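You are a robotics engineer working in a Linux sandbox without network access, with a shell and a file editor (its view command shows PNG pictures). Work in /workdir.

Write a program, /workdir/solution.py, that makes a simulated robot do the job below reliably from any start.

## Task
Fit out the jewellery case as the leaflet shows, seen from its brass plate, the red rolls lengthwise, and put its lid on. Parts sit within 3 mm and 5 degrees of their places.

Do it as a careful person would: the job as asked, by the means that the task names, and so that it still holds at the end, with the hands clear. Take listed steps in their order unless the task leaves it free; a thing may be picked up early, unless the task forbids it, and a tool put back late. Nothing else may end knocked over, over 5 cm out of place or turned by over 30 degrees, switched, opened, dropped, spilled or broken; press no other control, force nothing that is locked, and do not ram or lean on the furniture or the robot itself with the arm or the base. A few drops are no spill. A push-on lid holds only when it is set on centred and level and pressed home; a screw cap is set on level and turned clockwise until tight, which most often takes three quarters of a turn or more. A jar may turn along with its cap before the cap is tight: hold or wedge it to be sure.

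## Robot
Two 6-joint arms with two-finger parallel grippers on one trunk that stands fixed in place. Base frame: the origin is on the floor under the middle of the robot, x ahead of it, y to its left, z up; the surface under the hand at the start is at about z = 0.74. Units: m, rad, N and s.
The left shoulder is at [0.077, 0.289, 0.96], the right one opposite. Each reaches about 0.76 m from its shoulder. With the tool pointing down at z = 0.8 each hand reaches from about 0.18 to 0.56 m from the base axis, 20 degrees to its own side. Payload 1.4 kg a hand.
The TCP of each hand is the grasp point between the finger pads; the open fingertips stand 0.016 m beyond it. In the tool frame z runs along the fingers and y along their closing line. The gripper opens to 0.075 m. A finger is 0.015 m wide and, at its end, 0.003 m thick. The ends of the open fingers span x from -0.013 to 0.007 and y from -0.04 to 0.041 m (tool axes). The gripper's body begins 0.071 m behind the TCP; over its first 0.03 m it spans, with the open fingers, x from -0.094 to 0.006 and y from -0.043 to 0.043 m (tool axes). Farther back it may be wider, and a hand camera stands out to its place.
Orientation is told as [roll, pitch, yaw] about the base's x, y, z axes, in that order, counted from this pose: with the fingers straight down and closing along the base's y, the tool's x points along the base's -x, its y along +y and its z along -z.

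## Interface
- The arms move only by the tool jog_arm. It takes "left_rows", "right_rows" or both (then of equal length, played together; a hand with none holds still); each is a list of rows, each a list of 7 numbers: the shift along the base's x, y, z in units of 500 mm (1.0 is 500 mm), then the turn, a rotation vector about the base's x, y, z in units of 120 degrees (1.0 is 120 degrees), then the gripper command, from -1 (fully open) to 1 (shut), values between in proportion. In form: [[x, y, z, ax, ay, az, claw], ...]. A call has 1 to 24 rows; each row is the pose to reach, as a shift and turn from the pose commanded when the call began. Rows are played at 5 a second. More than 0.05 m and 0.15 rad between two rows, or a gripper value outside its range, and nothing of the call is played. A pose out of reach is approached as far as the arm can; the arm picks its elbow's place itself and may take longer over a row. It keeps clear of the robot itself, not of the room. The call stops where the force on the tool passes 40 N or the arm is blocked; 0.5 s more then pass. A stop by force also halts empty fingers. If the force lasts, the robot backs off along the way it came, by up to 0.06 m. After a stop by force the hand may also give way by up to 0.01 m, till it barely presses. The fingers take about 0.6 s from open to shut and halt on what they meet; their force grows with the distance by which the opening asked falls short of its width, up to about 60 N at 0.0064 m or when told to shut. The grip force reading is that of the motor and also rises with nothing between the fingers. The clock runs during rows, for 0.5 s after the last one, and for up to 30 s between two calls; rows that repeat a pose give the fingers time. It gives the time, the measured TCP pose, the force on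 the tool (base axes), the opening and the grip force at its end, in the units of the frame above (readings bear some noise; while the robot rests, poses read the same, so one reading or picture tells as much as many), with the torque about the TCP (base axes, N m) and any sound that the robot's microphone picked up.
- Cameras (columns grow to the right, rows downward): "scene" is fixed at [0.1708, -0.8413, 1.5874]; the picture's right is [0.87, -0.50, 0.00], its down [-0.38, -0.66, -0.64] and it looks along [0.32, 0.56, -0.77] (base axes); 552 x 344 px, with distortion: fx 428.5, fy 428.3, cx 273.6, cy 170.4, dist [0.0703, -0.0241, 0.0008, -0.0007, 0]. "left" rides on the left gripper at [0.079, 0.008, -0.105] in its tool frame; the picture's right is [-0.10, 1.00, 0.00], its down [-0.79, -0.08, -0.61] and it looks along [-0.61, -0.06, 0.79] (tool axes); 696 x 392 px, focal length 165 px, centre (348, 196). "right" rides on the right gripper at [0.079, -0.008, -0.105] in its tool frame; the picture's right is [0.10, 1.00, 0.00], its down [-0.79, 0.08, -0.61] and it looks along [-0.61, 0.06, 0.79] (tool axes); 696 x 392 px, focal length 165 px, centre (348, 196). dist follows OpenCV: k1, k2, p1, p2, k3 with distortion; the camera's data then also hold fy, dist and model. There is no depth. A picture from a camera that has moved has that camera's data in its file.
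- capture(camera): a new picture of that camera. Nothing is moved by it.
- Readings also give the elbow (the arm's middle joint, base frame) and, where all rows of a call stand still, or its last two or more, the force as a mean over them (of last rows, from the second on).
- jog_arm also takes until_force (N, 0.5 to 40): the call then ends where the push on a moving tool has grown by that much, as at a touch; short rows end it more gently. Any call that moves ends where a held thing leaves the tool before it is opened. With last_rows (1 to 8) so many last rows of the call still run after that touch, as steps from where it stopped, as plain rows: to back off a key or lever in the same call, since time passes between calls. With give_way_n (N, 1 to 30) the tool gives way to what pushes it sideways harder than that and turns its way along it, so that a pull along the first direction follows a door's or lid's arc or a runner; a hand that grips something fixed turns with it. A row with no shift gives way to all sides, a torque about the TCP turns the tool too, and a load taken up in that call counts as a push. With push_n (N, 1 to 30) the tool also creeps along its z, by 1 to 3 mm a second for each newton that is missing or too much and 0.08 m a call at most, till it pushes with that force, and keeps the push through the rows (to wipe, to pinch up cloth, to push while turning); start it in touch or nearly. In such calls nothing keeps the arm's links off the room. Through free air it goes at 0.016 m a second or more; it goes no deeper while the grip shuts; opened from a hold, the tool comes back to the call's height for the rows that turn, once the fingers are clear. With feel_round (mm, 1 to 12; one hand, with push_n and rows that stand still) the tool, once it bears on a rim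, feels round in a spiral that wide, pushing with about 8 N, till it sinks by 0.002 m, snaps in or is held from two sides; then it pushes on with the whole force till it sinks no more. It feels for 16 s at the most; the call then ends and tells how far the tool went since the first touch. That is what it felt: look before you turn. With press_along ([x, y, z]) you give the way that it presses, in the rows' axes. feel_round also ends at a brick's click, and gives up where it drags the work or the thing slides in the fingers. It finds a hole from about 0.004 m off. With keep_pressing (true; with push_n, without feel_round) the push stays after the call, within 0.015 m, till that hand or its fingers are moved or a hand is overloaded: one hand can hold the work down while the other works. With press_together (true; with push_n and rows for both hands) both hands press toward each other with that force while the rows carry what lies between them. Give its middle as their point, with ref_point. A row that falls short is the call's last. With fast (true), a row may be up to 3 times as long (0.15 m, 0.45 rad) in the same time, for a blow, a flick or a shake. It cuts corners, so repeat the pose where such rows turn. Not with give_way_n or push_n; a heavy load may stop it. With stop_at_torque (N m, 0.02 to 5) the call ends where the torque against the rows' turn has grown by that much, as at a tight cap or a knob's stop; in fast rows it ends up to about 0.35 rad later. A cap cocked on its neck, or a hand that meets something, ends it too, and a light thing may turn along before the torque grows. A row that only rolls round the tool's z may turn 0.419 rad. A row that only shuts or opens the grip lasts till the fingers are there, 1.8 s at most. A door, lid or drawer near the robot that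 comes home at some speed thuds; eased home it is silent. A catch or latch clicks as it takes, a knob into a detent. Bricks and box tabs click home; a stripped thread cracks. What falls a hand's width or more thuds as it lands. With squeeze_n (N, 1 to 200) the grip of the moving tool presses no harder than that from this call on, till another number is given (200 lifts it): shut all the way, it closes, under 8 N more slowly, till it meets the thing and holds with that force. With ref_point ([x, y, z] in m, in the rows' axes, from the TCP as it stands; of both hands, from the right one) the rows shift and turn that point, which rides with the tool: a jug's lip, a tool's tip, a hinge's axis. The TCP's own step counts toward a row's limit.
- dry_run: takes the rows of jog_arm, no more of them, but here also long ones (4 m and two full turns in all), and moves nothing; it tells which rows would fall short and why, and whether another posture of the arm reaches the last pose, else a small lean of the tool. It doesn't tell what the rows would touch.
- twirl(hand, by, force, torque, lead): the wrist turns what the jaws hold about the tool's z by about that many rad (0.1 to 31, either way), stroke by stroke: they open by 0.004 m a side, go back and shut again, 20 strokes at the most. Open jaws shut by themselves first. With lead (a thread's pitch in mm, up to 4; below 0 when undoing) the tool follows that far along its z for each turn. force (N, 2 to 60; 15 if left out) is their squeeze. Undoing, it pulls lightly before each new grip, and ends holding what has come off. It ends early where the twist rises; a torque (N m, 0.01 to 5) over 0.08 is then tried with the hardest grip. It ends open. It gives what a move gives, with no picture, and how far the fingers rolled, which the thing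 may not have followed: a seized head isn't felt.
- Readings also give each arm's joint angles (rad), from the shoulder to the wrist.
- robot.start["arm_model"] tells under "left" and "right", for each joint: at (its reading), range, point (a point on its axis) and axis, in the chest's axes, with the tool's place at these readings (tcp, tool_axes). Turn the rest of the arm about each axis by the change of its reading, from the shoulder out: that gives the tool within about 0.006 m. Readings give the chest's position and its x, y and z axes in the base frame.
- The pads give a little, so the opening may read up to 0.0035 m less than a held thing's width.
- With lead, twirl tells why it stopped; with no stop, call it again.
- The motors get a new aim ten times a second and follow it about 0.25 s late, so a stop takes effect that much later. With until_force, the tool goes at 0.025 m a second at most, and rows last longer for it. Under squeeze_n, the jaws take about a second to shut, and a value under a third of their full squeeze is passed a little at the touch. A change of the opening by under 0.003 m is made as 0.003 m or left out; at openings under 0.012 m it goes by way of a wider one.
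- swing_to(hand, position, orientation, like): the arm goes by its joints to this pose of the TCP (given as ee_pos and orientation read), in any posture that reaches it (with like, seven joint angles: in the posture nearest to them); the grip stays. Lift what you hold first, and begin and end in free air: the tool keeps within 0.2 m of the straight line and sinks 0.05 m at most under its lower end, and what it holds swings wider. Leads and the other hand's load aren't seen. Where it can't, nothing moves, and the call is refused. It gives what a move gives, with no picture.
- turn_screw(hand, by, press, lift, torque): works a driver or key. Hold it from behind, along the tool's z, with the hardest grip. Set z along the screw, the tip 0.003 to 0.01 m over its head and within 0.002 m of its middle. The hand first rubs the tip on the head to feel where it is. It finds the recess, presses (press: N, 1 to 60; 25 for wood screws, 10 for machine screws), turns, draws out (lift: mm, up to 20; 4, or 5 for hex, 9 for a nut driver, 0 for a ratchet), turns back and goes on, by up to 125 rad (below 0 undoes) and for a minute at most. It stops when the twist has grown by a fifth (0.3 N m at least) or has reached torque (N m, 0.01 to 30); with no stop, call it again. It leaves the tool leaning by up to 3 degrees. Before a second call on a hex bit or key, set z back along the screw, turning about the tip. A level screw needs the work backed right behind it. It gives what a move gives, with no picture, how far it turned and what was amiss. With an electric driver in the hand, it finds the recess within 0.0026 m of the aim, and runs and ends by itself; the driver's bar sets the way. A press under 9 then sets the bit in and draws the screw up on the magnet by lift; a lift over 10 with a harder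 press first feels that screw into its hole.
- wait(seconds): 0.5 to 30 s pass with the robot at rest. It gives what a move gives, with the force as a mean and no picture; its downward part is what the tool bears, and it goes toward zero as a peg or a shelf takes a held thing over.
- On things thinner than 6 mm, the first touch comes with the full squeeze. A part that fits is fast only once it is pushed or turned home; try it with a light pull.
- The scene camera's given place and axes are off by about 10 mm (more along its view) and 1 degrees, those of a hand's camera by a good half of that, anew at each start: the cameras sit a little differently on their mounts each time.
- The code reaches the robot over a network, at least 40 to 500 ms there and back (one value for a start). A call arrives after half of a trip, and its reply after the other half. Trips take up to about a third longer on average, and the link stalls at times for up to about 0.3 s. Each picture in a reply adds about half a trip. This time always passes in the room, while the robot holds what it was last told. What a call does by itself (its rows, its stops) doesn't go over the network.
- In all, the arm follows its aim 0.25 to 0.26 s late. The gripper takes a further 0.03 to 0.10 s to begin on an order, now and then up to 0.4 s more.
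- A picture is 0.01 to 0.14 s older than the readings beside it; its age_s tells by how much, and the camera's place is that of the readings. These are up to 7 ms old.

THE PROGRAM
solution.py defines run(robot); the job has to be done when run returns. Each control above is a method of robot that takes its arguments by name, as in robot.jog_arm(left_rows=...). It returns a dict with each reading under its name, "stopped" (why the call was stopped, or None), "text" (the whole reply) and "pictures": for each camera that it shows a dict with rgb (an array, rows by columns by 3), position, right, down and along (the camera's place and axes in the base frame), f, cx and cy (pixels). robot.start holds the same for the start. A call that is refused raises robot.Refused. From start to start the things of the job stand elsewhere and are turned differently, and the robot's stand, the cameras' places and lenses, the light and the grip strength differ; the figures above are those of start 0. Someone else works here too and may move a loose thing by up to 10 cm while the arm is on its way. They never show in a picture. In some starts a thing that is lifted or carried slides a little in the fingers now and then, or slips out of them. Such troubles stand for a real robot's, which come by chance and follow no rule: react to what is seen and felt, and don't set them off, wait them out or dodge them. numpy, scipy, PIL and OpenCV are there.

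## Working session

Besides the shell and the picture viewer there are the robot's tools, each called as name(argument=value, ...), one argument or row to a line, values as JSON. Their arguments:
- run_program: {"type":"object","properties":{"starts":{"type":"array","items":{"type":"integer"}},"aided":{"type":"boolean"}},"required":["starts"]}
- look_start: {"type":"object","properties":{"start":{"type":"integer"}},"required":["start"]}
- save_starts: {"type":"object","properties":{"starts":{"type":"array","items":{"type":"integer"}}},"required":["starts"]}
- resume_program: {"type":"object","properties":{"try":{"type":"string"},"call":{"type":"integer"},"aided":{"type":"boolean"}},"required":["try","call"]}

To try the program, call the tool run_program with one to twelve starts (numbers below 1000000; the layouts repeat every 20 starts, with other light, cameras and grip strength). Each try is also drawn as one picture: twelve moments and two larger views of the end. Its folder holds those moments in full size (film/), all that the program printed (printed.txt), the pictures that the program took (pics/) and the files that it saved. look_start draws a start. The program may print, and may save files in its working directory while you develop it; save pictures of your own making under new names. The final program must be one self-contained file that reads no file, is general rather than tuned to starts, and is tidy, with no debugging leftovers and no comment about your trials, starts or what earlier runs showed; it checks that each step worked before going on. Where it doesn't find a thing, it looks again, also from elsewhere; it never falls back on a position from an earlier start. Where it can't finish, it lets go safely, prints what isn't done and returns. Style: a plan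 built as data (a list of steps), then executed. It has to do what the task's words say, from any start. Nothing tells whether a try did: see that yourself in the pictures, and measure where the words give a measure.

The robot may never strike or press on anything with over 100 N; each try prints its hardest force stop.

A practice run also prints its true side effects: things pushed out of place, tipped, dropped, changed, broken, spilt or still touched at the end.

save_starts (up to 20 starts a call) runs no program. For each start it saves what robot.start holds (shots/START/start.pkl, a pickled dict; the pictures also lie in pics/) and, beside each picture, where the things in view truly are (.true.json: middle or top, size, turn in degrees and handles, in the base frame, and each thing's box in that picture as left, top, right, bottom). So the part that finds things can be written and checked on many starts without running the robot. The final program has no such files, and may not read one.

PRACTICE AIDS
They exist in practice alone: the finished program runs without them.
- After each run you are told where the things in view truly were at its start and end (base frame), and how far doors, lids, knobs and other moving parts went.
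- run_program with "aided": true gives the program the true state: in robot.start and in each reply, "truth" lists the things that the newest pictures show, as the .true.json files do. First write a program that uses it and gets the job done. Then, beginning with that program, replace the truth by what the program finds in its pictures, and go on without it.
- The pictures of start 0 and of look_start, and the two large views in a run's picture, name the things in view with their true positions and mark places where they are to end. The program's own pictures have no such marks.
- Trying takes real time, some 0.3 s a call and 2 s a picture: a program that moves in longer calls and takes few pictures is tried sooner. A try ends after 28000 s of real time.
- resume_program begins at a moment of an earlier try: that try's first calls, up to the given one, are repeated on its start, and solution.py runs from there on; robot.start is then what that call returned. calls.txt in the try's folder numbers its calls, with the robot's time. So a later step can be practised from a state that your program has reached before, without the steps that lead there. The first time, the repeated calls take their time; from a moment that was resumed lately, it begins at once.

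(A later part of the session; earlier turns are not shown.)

```bash
cd /workdir; python3 -c "
import json,pickle
keep=('pad','cushion','divider','case','leaflet')
for s in range(10,20):
  T={}
  for c in ['scene','left','right']:
    for t in json.load(open(f'shots/{s}/pics/000_{c}.true.json'))['things']:
      if any(k in t['name'] for k in keep): T[(t['name'],tuple(t.get('centre',t.get('top'))))]=t
  d=pickle.load(open(f'shots/{s}/start.pkl','rb'))
  print('---',s,d['left_ee_pos'],d['right_ee_pos'],d['pictures']['scene']['position'],d['pictures']['scene']['f'])
  print('; '.join(f'{k[0][:9]} {k[1][:2]} {t.get(\"yaw\")}' for k,t in sorted(T.items())))
"
```

```text
--- 10 [0.3104, 0.3688, 0.9566] [0.3236, -0.3175, 0.9816] [-0.1934  0.5193  2.0207] 458.5
blue stud (0.359, -0.34) 5.0; blue stud (0.383, -0.477) -123.0; glazed ca (0.532, -0.656) -90.0; green bro (0.309, -0.017) 101.0; long divi (0.587, 0.018) -93.0; red ring  (0.36, -0.135) -163.0; red ring  (0.55, -0.133) 171.0; short div (0.507, 0.022) -93.0; short div (0.547, 0.02) -93.0; walnut je (0.509, -0.303) -98.0
--- 11 [0.3115, 0.1128, 0.9593] [0.2904, -0.1625, 1.0095] [ 0.0112 -0.8923  1.4673] 458.5
blue stud (0.293, 0.028) 124.0; blue stud (0.327, -0.076) -170.0; divider r (0.564, 0.035) -97.0; glazed ca (0.572, -0.503) -109.0; green bro (0.361, 0.128) 45.0; long divi (0.604, 0.03) -97.0; red ring  (0.392, -0.491) 18.0; red ring  (0.426, 0.013) -166.0; short div (0.524, 0.04) -97.0; short div (0.564, 0.035) -97.0; walnut je (0.484, -0.24) 10.0
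--- 12 [0.2988, 0.3973, 0.9568] [0.3223, -0.2259, 0.9981] [-0.0532 -1.0092  1.7084] 458.5
blue stud (0.339, -0.43) 64.0; blue stud (0.426, -0.533) -108.0; divider r (0.53, -0.008) -80.0; glazed ca (0.534, -0.403) -178.0; green bro (0.408, 0.136) 55.0; long divi (0.569, -0.001) -80.0; red ring  (0.325, -0.283) 99.0; red ring  (0.375, -0.014) 144.0; short div (0.491, -0.015) -80.0; short div (0.53, -0.008) -80.0; walnut je (0.496, -0.229) -174.0
--- 13 [0.3262, 0.2254, 0.9584] [0.2822, -0.4365, 0.9558] [0.2387 0.4581 1.7176] 385.9
blue stud (0.407, 0.127) 160.0; blue stud (0.41, -0.353) 45.0; divider r (0.561, 0.234) -54.0; glazed ca (0.629, -0.401) 70.0; green bro (0.355, 0.252) -122.0; long divi (0.594, 0.257) -54.0; red ring  (0.356, -0.213) -27.0; red ring  (0.369, -0.053) 156.0; short div (0.529, 0.21) -54.0; short div (0.561, 0.234) -54.0; walnut je (0.524, -0.09) -74.0
--- 14 [0.2815, 0.4298, 0.9956] [0.3459, -0.1878, 0.9583] [-0.2888 -1.7668  2.2163] 458.5
blue stud (0.279, -0.052) 126.0; blue stud (0.546, -0.337) -104.0; divider r (0.518, -0.001) -63.0; glazed ca (0.424, -0.499) -174.0; green bro (0.392, 0.184) 60.0; leaflet (0.714, -0.215) -90.0; long divi (0.553, 0.018) -63.0; red ring  (0.265, -0.183) 167.0; red ring  (0.394, -0.02) -93.0; short div (0.482, -0.019) -63.0; short div (0.518, -0.001) -63.0; walnut je (0.393, -0.219) 88.0
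--- 15 [0.3195, 0.0864, 0.9606] [0.2525, -0.4713, 0.9801] [ 0.1997 -0.6112  1.6512] 363.0
blue stud (0.338, -0.073) 12.0; blue stud (0.382, -0.433) -178.0; divider r (0.579, 0.091) -112.0; glazed ca (0.516, -0.411) -91.0; green bro (0.348, 0.218) -74.0; long divi (0.616, 0.076) -112.0; red ring  (0.342, -0.206) 100.0; red ring  (0.435, 0.003) 35.0; short div (0.542, 0.106) -112.0; short div (0.579, 0.091) -112.0; walnut je (0.526, -0.191) 2.0
--- 16 [0.2768, 0.4414, 1.0] [0.3016, -0.1387, 1.0055] [ 0.0266 -0.787   1.5088] 445.3
blue stud (0.433, -0.362) 28.0; blue stud (0.621, -0.127) 61.0; glazed ca (0.408, -0.509) 6.0; green bro (0.365, 0.165) 153.0; long divi (0.593, 0.139) -72.0; red ring  (0.307, -0.347) 80.0; red ring  (0.327, -0.009) 65.0; short div (0.516, 0.115) -72.0; short div (0.554, 0.127) -72.0; walnut je (0.454, -0.2) 172.0
--- 17 [0.3521, 0.1809, 0.9598] [0.3003, -0.142, 0.9586] [ 0.119  -0.9539  1.4086] 458.5
blue stud (0.317, -0.086) -153.0; blue stud (0.345, -0.371) -72.0; divider r (0.502, 0.112) -72.0; glazed ca (0.679, -0.467) -6.0; green bro (0.674, 0.171) 148.0; long divi (0.54, 0.124) -72.0; red ring  (0.325, 0.088) -14.0; red ring  (0.481, -0.374) 114.0; short div (0.464, 0.1) -72.0; short div (0.502, 0.112) -72.0; walnut je (0.522, -0.141) -36.0
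--- 18 [0.3198, 0.0852, 0.9595] [0.3332, -0.2111, 0.9845] [ 0.2461 -1.1033  1.4528] 458.5
blue stud (0.468, -0.421) 97.0; blue stud (0.637, -0.129) -42.0; divider r (0.563, 0.043) -101.0; glazed ca (0.608, -0.639) 128.0; green bro (0.498, -0.127) 106.0; long divi (0.603, 0.035) -101.0; red ring  (0.387, -0.359) -66.0; red ring  (0.404, 0.056) -95.0; short div (0.524, 0.051) -101.0; short div (0.563, 0.043) -101.0; walnut je (0.546, -0.268) 173.0
--- 19 [0.3455, 0.1898, 0.9596] [0.259, -0.0787, 0.9953] [ 0.1547 -0.8422  1.5578] 397.7
blue stud (0.298, 0.013) -15.0; blue stud (0.307, -0.236) -174.0; divider r (0.491, 0.129) -127.0; glazed ca (0.456, -0.487) 74.0; green bro (0.374, 0.139) -83.0; long divi (0.524, 0.105) -127.0; red ring  (0.313, -0.338) -169.0; red ring  (0.317, 0.238) 66.0; short div (0.459, 0.153) -127.0; short div (0.491, 0.129) -127.0; walnut je (0.503, -0.167) -138.0
```

View /workdir/runs/002_start16/pics/000_scene.png

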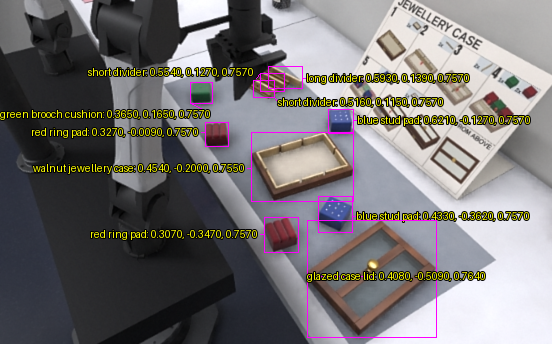

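```bash
cd /workdir; grep -ho '{"name": "leaflet[^}]*}' shots/*/pics/*.true.json | head -8
mkdir -p dev; cat > dev/base.py <<'EOF'
import math, pickle, time
import numpy as np
import cv2
from scipy.spatial.transform import Rotation as Rot

DOWN = np.diag([-1.0, 1.0, -1.0])
def rv(v): return Rot.from_rotvec(v).as_matrix()
def lg(R): return Rot.from_matrix(R).as_rotvec()
def rpy(r, p, y): return Rot.from_euler('xyz', [r, p, y]).as_matrix() @ DOWN
def to_rpy(R): return Rot.from_matrix(R @ DOWN).as_euler('xyz')

class Dev:
    def __init__(s, robot):
        s.r = robot; s.last = robot.start; s.log = []
        s.cmd = {h: s.pose(h) for h in ('left', 'right')}
        s.g = {'left': -1.0, 'right': -1.0}
        s.keep('start', robot.start)
    def keep(s, tag, rep, **kw):
        d = dict(rep); d['tag'] = tag; d['cmd'] = dict(s.cmd); d.update(kw); s.log.append(d)
        if 'left_ee_pos' in rep: s.last = rep
        return rep
    def pose(s, h): return np.array(s.last[h + '_ee_pos']), rpy(*s.last[h + '_orientation'])
    def move(s, h, p=None, R=None, g=None, step=0.03, astep=0.12, hold=0, tag='move', quiet=False, **kw):
        p0, R0 = s.cmd[h]
        p = p0 if p is None else np.array(p, float); R = R0 if R is None else R
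        if g is not None: s.g[h] = g
        d = p - p0; w = lg(R @ R0.T)
        n = max(1, math.ceil(np.linalg.norm(d) / step), math.ceil(np.linalg.norm(w) / astep))
        fr = [(i + 1) / n for i in range(n)] + [1.0] * hold; done = 0.0
        while fr:
            part, fr = fr[:24], fr[24:]
            rows = [[*map(float, d * (f - done) / 0.5), *map(float, w * (f - done) / math.radians(120)), s.g[h]] for f in part]
            rep = s.r.jog_arm(**{h + '_rows': rows}, **kw); done = part[-1]
            s.cmd[h] = (p0 + d * done, rv(w * done) @ R0)
            s.keep(tag, rep)
            if rep['stopped']: print('STOP', rep['stopped']); break
        q, Q = s.pose(h)
        if not quiet: print(tag, h, 't', rep['t'], 'cmd', p.round(4), 'err mm', ((q - p) * 1e3).round(1), 'deg', np.degrees(lg(Q @ R.T)).round(2), 'F', rep[h + '_wrist_force'], 'w', rep[h + '_grip_width'], rep[h + '_finger_force'])
        return rep
    def cap(s, c, tag='cap'):
        return s.keep(tag, s.r.capture(camera=c))
    def save(s): pickle.dump(s.log, open('log.pkl', 'wb'))
EOF
cat dev/base.py > solution.py; cat >> solution.py <<'EOF'

def run(robot):
    D = Dev(robot)
    try:
        r = D.move('right', (0.40, -0.16, 0.95), rpy(0, 0, 0))
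        print(r['text']); print({k: (v if k not in ('pictures', 'text') else list(v)[:3]) for k, v in r.items()})
        r = D.cap('right'); print(r['text']); print(list(r))
        D.move('right', (0.47, -0.16, 0.86), rpy(0, -0.1, 0)); D.cap('right')
        D.move('right', (0.47, -0.16, 0.81), rpy(0, 0, 0)); D.cap('right')
        D.move('right', (0.444, -0.157, 0.785), rpy(0, 0, 0), g=1); D.cap('right')
        D.move('right', (0.444, -0.157, 0.85), rpy(0, 0, 0), g=1)
        D.move('right', (0.42, -0.157, 0.82), rpy(0, -0.6, 0), g=-1); D.cap('right')
        D.move('right', (0.5, -0.19, 0.95), rpy(0, -0.9, 0)); D.cap('right')
        for y in (-0.29, -0.19, -0.09):
            D.move('right', (0.645, y, 0.96), rpy(0, -0.9, 0)); D.cap('right')
        for y in (-0.09, -0.19, -0.29):
            D.move('right', (0.60, y, 0.87), rpy(0, -0.8, 0)); D.cap('right')
        D.move('right', (0.51, -0.38, 0.84), rpy(0, -0.2, 0)); D.cap('right')
        D.move('right', (0.47, -0.38, 0.82), rpy(0, -0.7, 0)); D.cap('right')
        D.move('right', (0.35, -0.3, 0.83), rpy(0, 0, 0)); D.cap('right')
        D.move('right', (0.33, -0.17, 0.81), rpy(0, 0, 0)); D.cap('right')
        D.move('right', (0.3, -0.35, 0.95), rpy(0, 0, 0))
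        D.move('left', (0.46, 0.2, 0.9), rpy(0, 0, 0)); D.cap('left')
        D.move('left', (0.49, 0.2, 0.81), rpy(0, -0.1, 0)); D.cap('left')
        D.move('left', (0.47, 0.2, 0.81), rpy(0, -0.7, 0)); D.cap('left')
        D.move('left', (0.46, 0.2, 0.85), rpy(0, 0, 0))
        D.move('left', (0.46, 0.19, 0.81), rpy(0, 0, -1.48)); D.cap('left')
        D.move('left', (0.50, 0.2, 0.81), rpy(0, 0, -1.48), g=0.3); D.cap('left')
        D.cap('scene')
    finally:
        D.save()
EOF
```

```text
{"name": "leaflet", "centre": [0.714, -0.215, 0.873], "size": [0.42, 0.193, 0.265], "yaw": -90.0, "tilt": 0, "foot_top_z": [0.74, 1.005], "box": [59, 242, 249, 361]}
{"name": "leaflet", "centre": [0.714, -0.215, 0.873], "size": [0.42, 0.193, 0.265], "yaw": -90.0, "tilt": 0, "foot_top_z": [0.74, 1.005], "box": [214, 223, 418, 372]}
{"name": "leaflet", "centre": [0.714, -0.215, 0.873], "size": [0.42, 0.193, 0.265], "yaw": -90.0, "tilt": 0, "foot_top_z": [0.74, 1.005], "box": [303, 120, 377, 218]}
{"name": "leaflet", "centre": [0.734, -0.099, 0.873], "size": [0.42, 0.193, 0.265], "yaw": -86.0, "tilt": 0, "foot_top_z": [0.74, 1.005], "box": [200, 222, 344, 336]}
{"name": "leaflet", "centre": [0.734, -0.099, 0.873], "size": [0.42, 0.193, 0.265], "yaw": -86.0, "tilt": 0, "foot_top_z": [0.74, 1.005], "box": [238, 230, 423, 367]}
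{"name": "leaflet", "centre": [0.734, -0.099, 0.873], "size": [0.42, 0.193, 0.265], "yaw": -86.0, "tilt": 0, "foot_top_z": [0.74, 1.005], "box": [261, 55, 400, 226]}
{"name": "leaflet", "centre": [0.726, -0.221, 0.873], "size": [0.42, 0.193, 0.265], "yaw": -89.0, "tilt": 0, "foot_top_z": [0.74, 1.005], "box": [57, 237, 233, 351]}
{"name": "leaflet", "centre": [0.726, -0.221, 0.873], "size": [0.42, 0.193, 0.265], "yaw": -89.0, "tilt": 0, "foot_top_z": [0.74, 1.005], "box": [198, 225, 405, 373]}
```

run_program(
  starts=[9],
  aided=true,
)

```text
start 9: the program ran to its end; ended at 42 s after 46 calls; force stops 0; side effects: none; picture: runs/003_start9/film.png
truly, at the start (base frame, m): walnut jewellery case middle [0.444, -0.157, 0.755], turned -87.0 degrees; long divider middle [0.501, 0.201, 0.757], turned -85.0 degrees; short divider middle [0.421, 0.194, 0.757], turned -85.0 degrees; short divider middle [0.461, 0.197, 0.757], turned -85.0 degrees; red ring pad middle [0.348, 0.06, 0.757], turned 134.0 degrees; red ring pad middle [0.303, -0.161, 0.757], turned -13.0 degrees; green brooch cushion middle [0.435, 0.001, 0.757], turned -95.0 degrees; blue stud pad middle [0.293, -0.283, 0.757], turned -90.0 degrees; blue stud pad middle [0.343, -0.368, 0.757], turned -115.0 degrees; glazed case lid middle [0.492, -0.382, 0.764], turned -95.0 degrees; divider rack middle [0.461, 0.197, 0.746], turned -85.0 degrees; green reel middle [0.32, 0.75, 0.75], turned -80.0 degrees; yellow carton middle [0.43, 0.73, 0.751], turned -95.0 degrees; leaflet middle [0.689, -0.188, 0.873], turned -88.0 degrees
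truly, at the end (base frame, m): walnut jewellery case middle [0.444, -0.157, 0.755], turned -87.0 degrees; long divider middle [0.501, 0.201, 0.757], turned -85.0 degrees; short divider middle [0.421, 0.194, 0.757], turned -85.0 degrees; short divider middle [0.461, 0.197, 0.757], turned -85.0 degrees; red ring pad middle [0.348, 0.06, 0.757], turned 134.0 degrees; red ring pad middle [0.303, -0.161, 0.757], turned -13.0 degrees; green brooch cushion middle [0.435, 0.001, 0.757], turned -95.0 degrees; blue stud pad middle [0.293, -0.283, 0.757], turned -90.0 degrees; blue stud pad middle [0.343, -0.368, 0.757], turned -115.0 degrees; glazed case lid middle [0.468, -0.432, 0.764], turned -94.0 degrees; divider rack middle [0.461, 0.197, 0.746], turned -85.0 degrees; leaflet middle [0.689, -0.188, 0.873], turned -88.0 degrees
  -6.7 -12.7] deg [-1.5   3.2   0.44] F [5.0, 1.1, -1.6] w 0.0 40.8
move right t 6.7 cmd [ 0.444 -0.157  0.85 ] err mm [ -0.7  -3.3 -12.5] deg [-0.69  0.63  0.29] F [0.0, 0.0, -1.6] w 0.0 40.9
move right t 8.5 cmd [ 0.42  -0.157  0.82 ] err mm [-5.8 -3.5 -8. ] deg [-0.6   2.86  0.6 ] F [2.7, 1.4, -1.1] w 0.075 0.1
move right t 10.4 cmd [ 0.5  -0.19  0.95] err mm [ -0.1   1.2 -11.3] deg [ 0.4   1.26 -0.2 ] F [1.1, 0.2, -2.3] w 0.075 0.1
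move right t 12.4 cmd [ 0.645 -0.29   0.96 ] err mm [ 0.6 -0.8 10.7] deg [-0.02 -1.72 -1.2 ] F [-5.2, -0.1, -1.1] w 0.075 0.0
move right t 13.9 cmd [ 0.645 -0.19   0.96 ] err mm [-2.   3.6 11.1] deg [ 0.33 -1.03  1.61] F [-6.6, -0.8, -1.4] w 0.075 0.1
move right t 15.4 cmd [ 0.645 -0.09   0.96 ] err mm [ 0.7  4.1 13. ] deg [ 0.74 -1.2   1.52] F [-7.8, -2.5, -2.6] w 0.075 0.1
move right t 16.9 cmd [ 0.6  -0.09  0.87] err mm [ -4.3  -4.2 -16.5] deg [-1.69  2.89  0.4 ] F [5.4, 2.4, -0.8] w 0.075 0.1
move right t 18.4 cmd [ 0.6  -0.19  0.87] err mm [ -4.6  -0.6 -15.3] deg [-0.68  2.24 -1.37] F [5.1, 0.7, -1.2] w 0.075 0.1
move right t 19.9 cmd [ 0.6  -0.29  0.87] err mm [ -3.3  -2.6 -12.5] deg [-0.26  1.95 -1.66] F [5.1, -0.6, -0.5] w 0.075 0.0
move right t 21.8 cmd [ 0.51 -0.38  0.84] err mm [ 5.5 -2.6  6.7] deg [-0.52 -2.12 -1.03] F [-6.4, 1.1, 0.1] w 0.075 0.1
move right t 23.5 cmd [ 0.47 -0.38  0.82] err mm [-13.8   1.9 -15.6] deg [ 0.59  4.81 -0.78] F [3.0, -0.6, -2.3] w 0.075 0.0
move right t 25.4 cmd [ 0.35 -0.3   0.83] err mm [ 3.9 -0.7  0.3] deg [ 0.64 -2.17  0.7 ] F [-2.0, 0.1, 0.9] w 0.075 0.0
move right t 27.1 cmd [ 0.33 -0.17  0.81] err mm [-6.3 -3.   1.5] deg [0.22 0.69 1.49] F [-3.0, -0.4, 1.2] w 0.075 0.1
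move right t 29.4 cmd [ 0.3  -0.35  0.95] err mm [ 1.6  2.8 -7.9] deg [ 0.23  0.4  -1.32] F [0.4, -0.1, -1.5] w 0.075 0.1
move left t 32.2 cmd [0.46 0.2  0.9 ] err mm [1.3 1.6 2.3] deg [-0.29 -0.92 -0.52] F [-3.9, 1.6, -1.1] w 0.075 0.1
move left t 33.7 cmd [0.49 0.2  0.81] err mm [-3.8 -1.5  9.5] deg [-0.8   0.52 -0.25] F [0.3, -0.6, 1.1] w 0.075 0.0
move left t 35.5 cmd [0.47 0.2  0.81] err mm [-15.1   4.2 -15.4] deg [ 0.49  4.92 -0.57] F [2.8, 1.1, -1.8] w 0.075 0.2
move left t 37.4 cmd [0.46 0.2  0.85] err mm [11.6 -1.6  1.6] deg [ 0.4  -3.61 -0.1 ] F [-4.6, 0.9, -0.2] w 0.075 0.1
move left t 40.6 cmd [0.46 0.19 0.81] err mm [-5.2  4.6 -7.9] deg [1.19 1.74 2.14] F [4.9, -1.1, -1.1] w 0.075 0.0
move left t 41.7 cmd [0.5  0.2  0.81] err mm [3.6 0.2 6.1] deg [-0.28 -2.44  0.58] F [-4.4, 1.5, -0.7] w 0.0264 0.1
```

```bash
cd /workdir/runs/003_start9; ls . pics | head -80; head -c 5000 printed.txt | cut -c1-900; cat calls.txt | cut -c1-150 | head
```

```text
.:
calls.txt
film
film.png
log.pkl
pics
printed.txt
solution.py

pics:
000_left.json
000_left.png
000_right.json
000_right.png
000_scene.json
000_scene.png
002_right.json
002_right.png
004_right.json
004_right.png
006_right.json
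006_right.png
009_right.json
009_right.png
012_right.json
012_right.png
015_right.json
015_right.png
017_right.json
017_right.png
019_right.json
019_right.png
021_right.json
021_right.png
024_right.json
024_right.png
026_right.json
026_right.png
028_right.json
028_right.png
030_right.json
030_right.png
033_right.json
033_right.png
035_right.json
035_right.png
038_right.json
038_right.png
042_left.json
042_left.png
044_left.json
044_left.png
046_left.json
046_left.png
050_left.json
050_left.png
052_left.json
052_left.png
053_scene.json
053_scene.png
move right t 1.6 cmd [ 0.4  -0.16  0.95] err mm [-4.1 -0.6  1. ] deg [ 0.4   0.4  -0.52] F [-4.4, -1.7, -1.8] w 0.075 0.0
t: 1.6
left_ee_pos: [0.2846, 0.4251, 0.955]
left_orientation: [0.007, 0.018, 0.011]
left_wrist_force: [0.3, -0.4, -0.7]
left_moment: [0.0, 0.01, -0.01]
left_grip_width: 0.075
left_finger_force: 0.0
left_joint angles: [-0.429, 0.11, 0.0, 1.812, 1.232, 1.585, -0.419]
left_elbow: [0.105, 0.32, 1.222]
right_ee_pos: [0.3959, -0.1606, 0.951]
right_orientation: [0.007, 0.007, -0.009]
right_wrist_force: [-4.4, -1.7, -1.8]
right_moment: [0.01, 0.04, -0.04]
right_grip_width: 0.075
right_finger_force: 0.0
right_joint angles: [0.347, 0.529, 0.0, 1.269, 1.347, 1.562, 0.356]
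right_elbow: [0.2039, -0.248, 1.188]
right joints allow a turn about the tool's z of: [1.745, -2.443]
chest position: [-0.0, 0.0002, 0.9598]
chest axes: [[1.0, 0.0, 0.0], [0.0, 1.0, 0.0], [0.0, 0.0, 1.0]]
{'stopped': None, 'text': ['t', ':', ' '], 't': 1.6, 'left_ee_pos': [0.2846, 0.4251, 0.955], 'left_orientation': [0.007, 0.018, 0.011], 'left_wrist_force': [0.3, -0.4, -0.7], 'left_moment': [0.0, 0.01, -0.01], 'left_grip_width': 0.075, 'left_finger_force': 0.0, 'left_joint angles': [-0.429, 0.11, 0.0, 1.812, 1.232, 1.585, -0.419], 'left_elbow': [0.105, 0.32, 1.222], 'right_ee_pos': [0.3959, -0.1606, 0.951], 'right_orientation': [0.007, 0.007, -0.009], 'right_wrist_force': [-4.4, -1.7, -1.8], 'right_moment': [0.01, 0.04, -0.04], 'right_grip_width': 0.075, 'right_finger_force': 0.0, 'right_joint angles': [0.347, 0.529, 0.0, 1.269, 1.347, 1.562, 0.356], 'right_elbow': [0.2039, -0.248, 1.188], "right joints allow a turn about the tool's z of": [1.745, -2.443], 'chest position': [-0.0, 0.0002, 0.9598], 'chest axes': [[1.0, 0.0, 0.0], [0.0, 1.0, 0.0], [0.0, 0.0, 1.0]], 'truth': [{'name': 'waln
taken
['stopped', 'text', 'taken', 'truth', 'pictures']
move right t 3.1 cmd [ 0.47 -0.16  0.86] err mm [-11.   -0.7   4.8] deg [ 0.29  1.55 -0.38] F [-4.8, -1.6, -1.3] w 0.075 0.0
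move right t 4.2 cmd [ 0.47 -0.16  0.81] err mm [-5.2 -1.   1.9] deg [-0.69  0.29 -0.4 ] F [-6.7, -2.1, -0.6] w 0.075 0.1
move right t 5.3 cmd [ 0.444 -0.157  0.785] err mm [ -9.8  -6.7 -12.7] deg [-1.5   3.2   0.44] F [5.0, 1.1, -1.6] w 0.0 40.8
move right t 6.7 cmd [ 0.444 -0.157  0.85 ] err mm [ -0.7  -3.3 -12.5] deg [-0.69  0.63  0.29] F [0.0, 0.0, -1.6] w 0.0 40.9
move right t 8.5 cmd [ 0.42  -0.157  0.82 ] err mm [-5.8 -3.5 -8. ] deg [-0.6   2.86  0.6 ] F [2.7, 1.4, -1.1] w 0.075 0.1
move right t 10.4 cmd [ 0.5  -0.19  0.95] err mm [ -0.1   1.2 -11.3] deg [ 0.4   1.26 -0.2 ] F [1.1, 0.2, -2.3] w 0.075 0.1
move right t 12.4 cmd [ 0.645 -0.29   0.96 ] err mm [ 0.6 -0.8 10.7] deg [-0.02 -1.72 -1.2 ] F [-5.2, -0.1, -1.1] w 0.075 0.0
move right t 13.9 cmd [ 0.645 -0.19   0.96 ] err mm [-2.   3.6 11.1] deg [ 0.33 -1.03  1.61] F [-6.6, -0.8, -1.4] w 0.075 0.1
move right t 15.4 cmd [ 0.645 -0.09   0.96 ] err mm [ 0.7  4.1 13. ] deg [ 0.74 -1.2   1.52] F [-7.8, -2.5, -2.6] w 0.075
1 1.6 s jog_arm
2 1.7 s capture
3 3.1 s jog_arm
4 3.2 s capture
5 4.2 s jog_arm
6 4.3 s capture
7 5.3 s jog_arm
8 5.4 s capture
9 6.7 s jog_arm
10 8.5 s jog_arm
```

View /workdir/runs/003_start9/film.png

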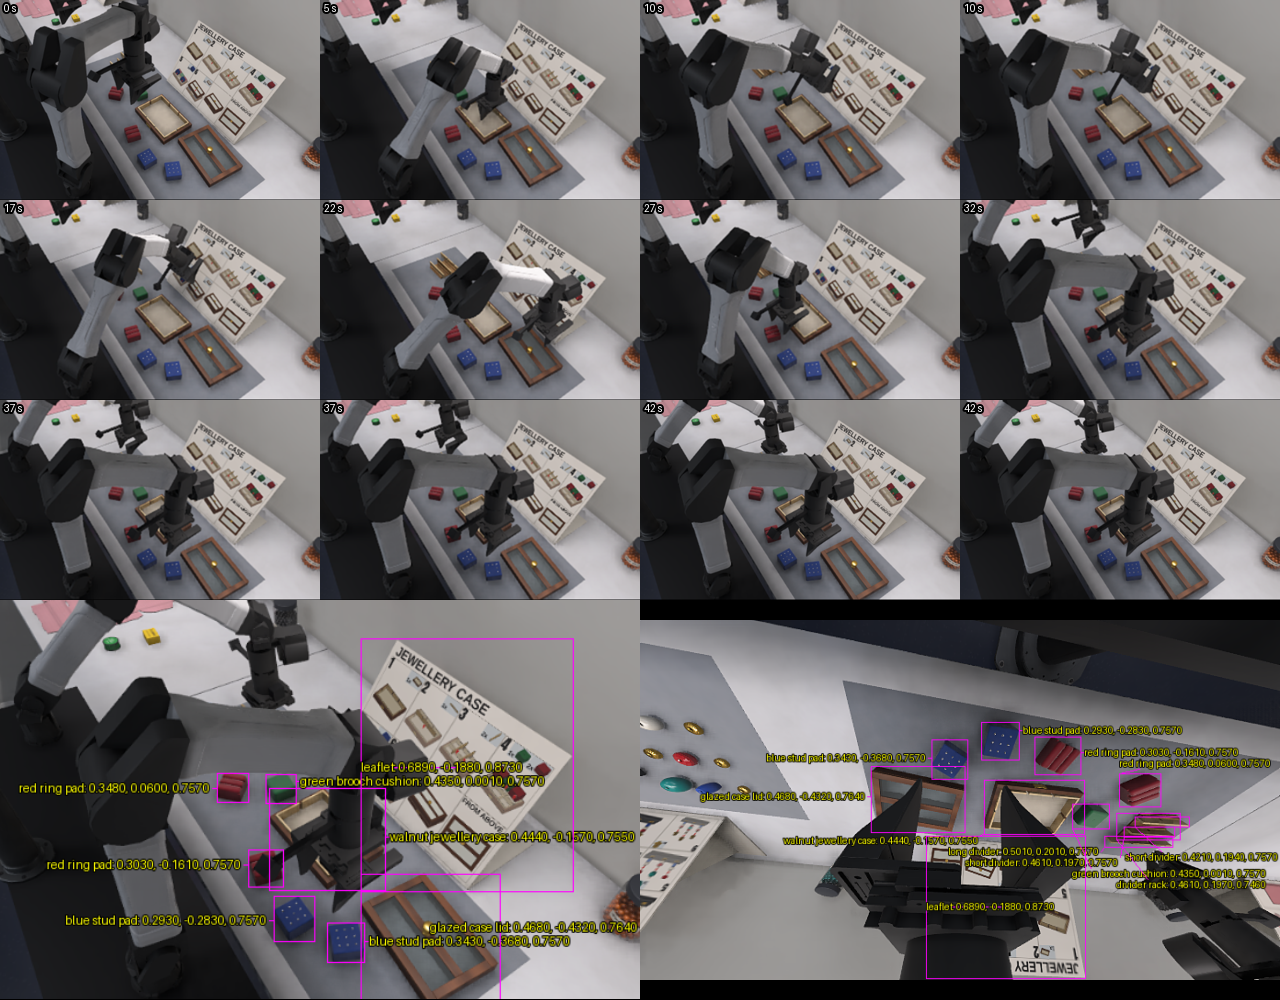

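```bash
cd /workdir; cat > dev/mont.py <<'EOF'
import sys
from PIL import Image
def mont(files, out, cols=2, crop=None, scale=1.0, flip=False):
    ims=[]
    for f in files:
        im=Image.open(f).convert('RGB') if isinstance(f,str) else Image.fromarray(f)
        if crop: im=im.crop(crop)
        if flip: im=im.rotate(180)
        ims.append(im.resize((int(im.width*scale),int(im.height*scale)),Image.BICUBIC))
    w,h=max(i.width for i in ims),max(i.height for i in ims)
    W=Image.new('RGB',(w*cols,h*((len(ims)+cols-1)//cols)))
    for i,im in enumerate(ims): W.paste(im,(w*(i%cols),h*(i//cols)))
    W.save(out)
EOF
python3 -c "
import sys; sys.path.insert(0,'dev')
from mont import *
P='runs/003_start9/pics/%03d_right.png'
mont([P%i for i in (17,19,21,24,26,28)],'v/a.png',2,(150,0,550,260),2,True)
mont([P%i for i in (4,6,9,12)],'v/b.png',2,(150,0,550,260),2,True)
"
```

```text
(no output)
```

View /workdir/v/a.png

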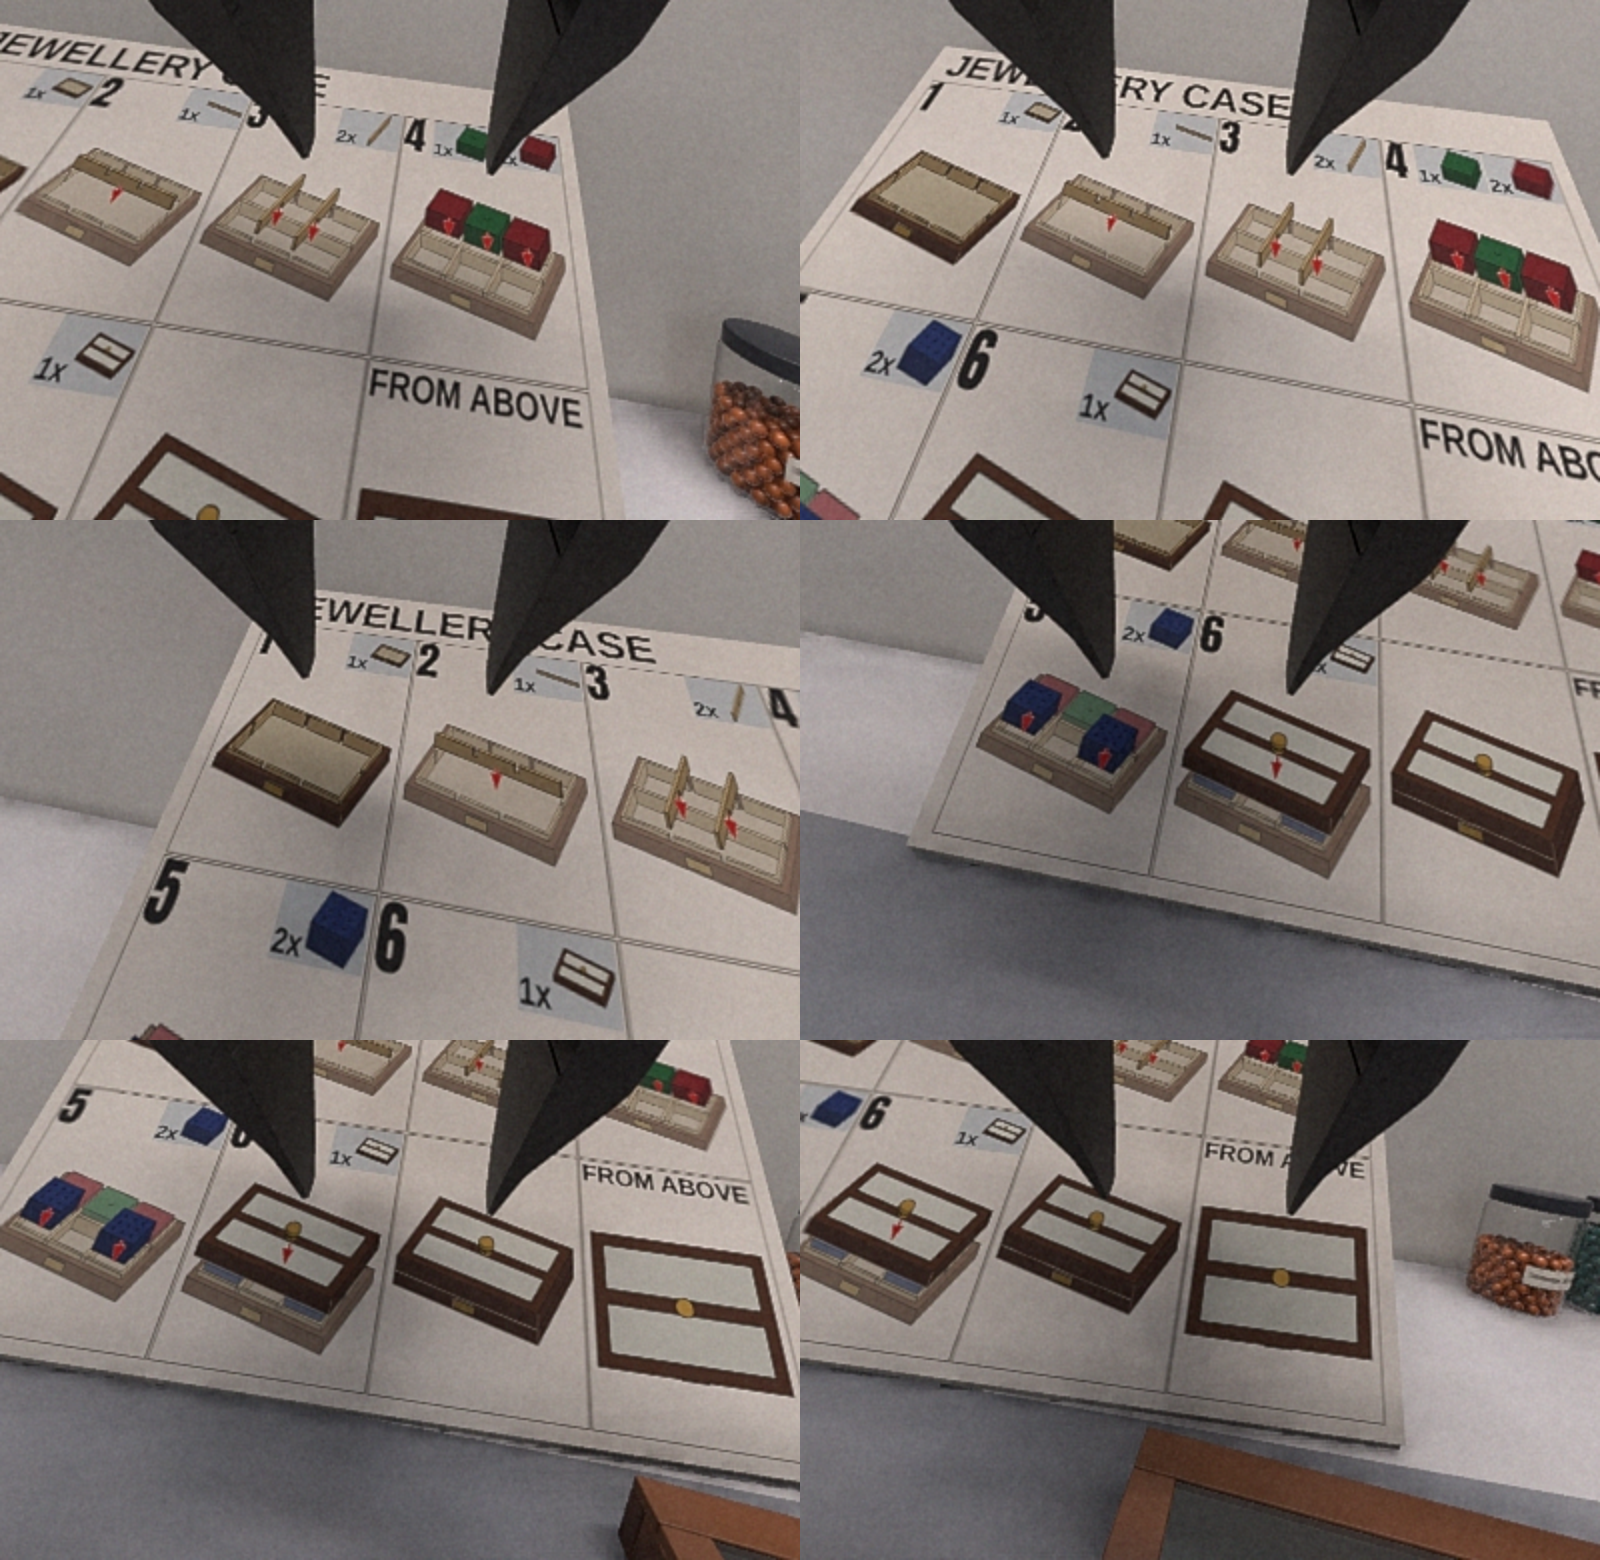

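View /workdir/v/b.png

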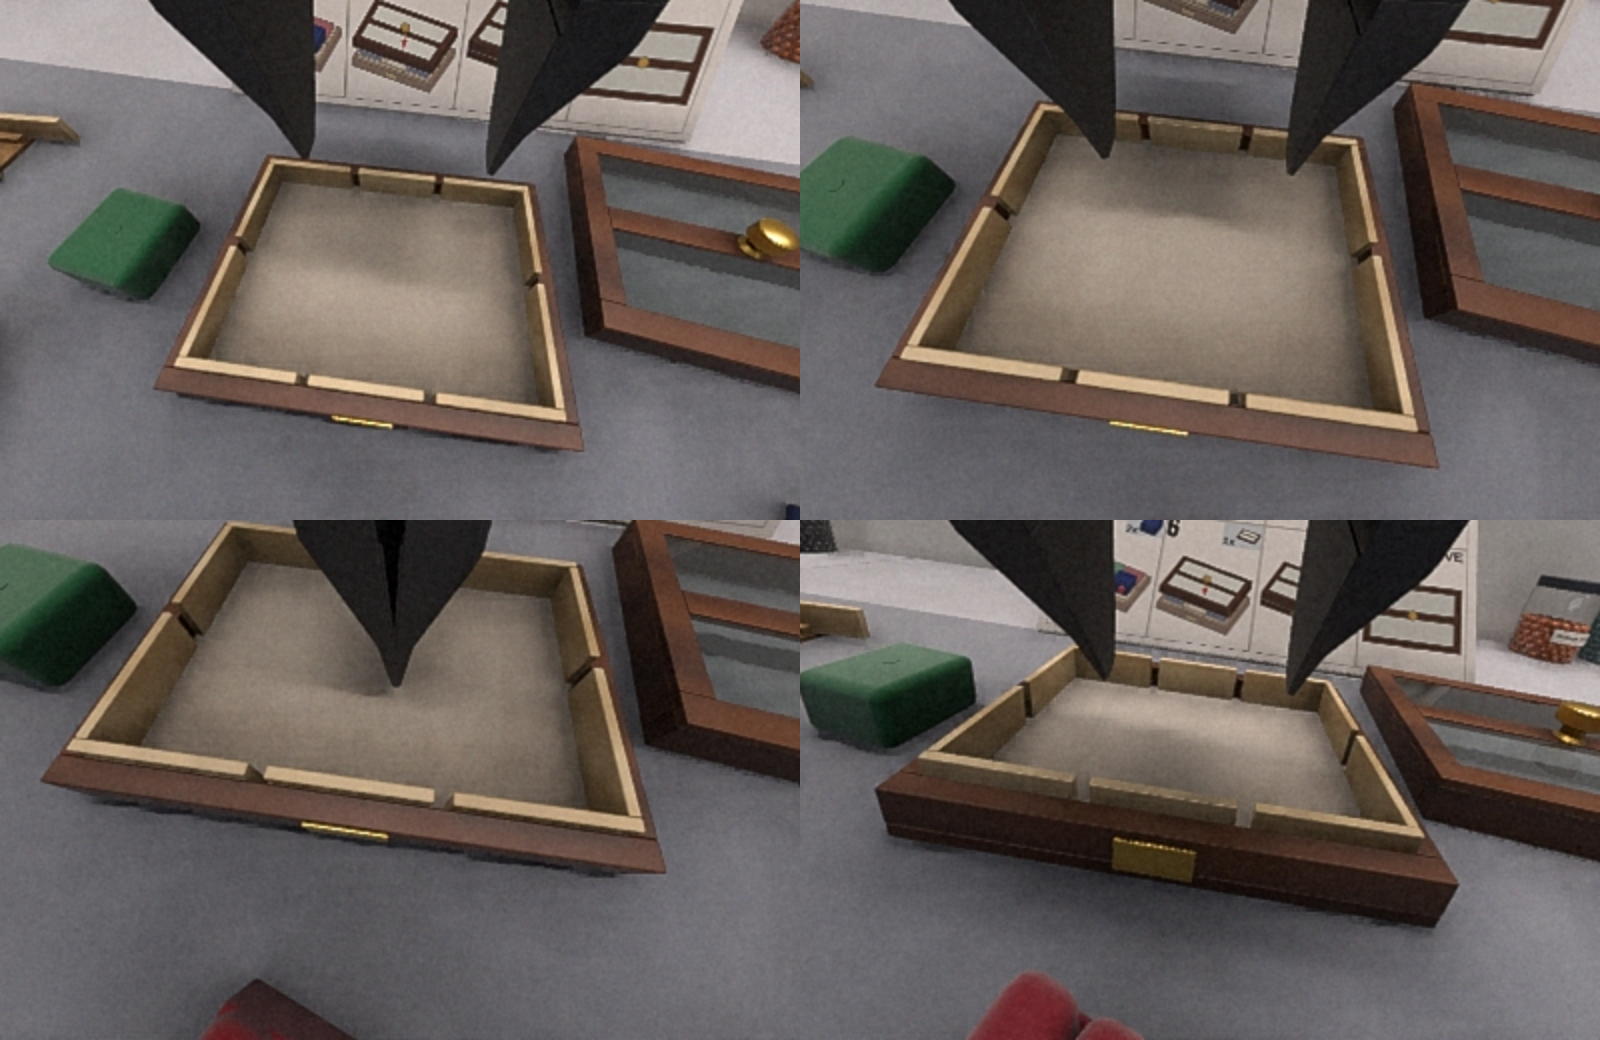

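```bash
cd /workdir; python3 -c "
import sys; sys.path.insert(0,'dev')
from mont import *
P='runs/003_start9/pics/%03d_right.png';L='runs/003_start9/pics/%03d_left.png'
mont([L%i for i in (44,46,50,52)]+[P%i for i in (30,33,35,38)],'v/a.png',2,(190,20,510,220),2.2,True)
"
```

```text
(no output)
```

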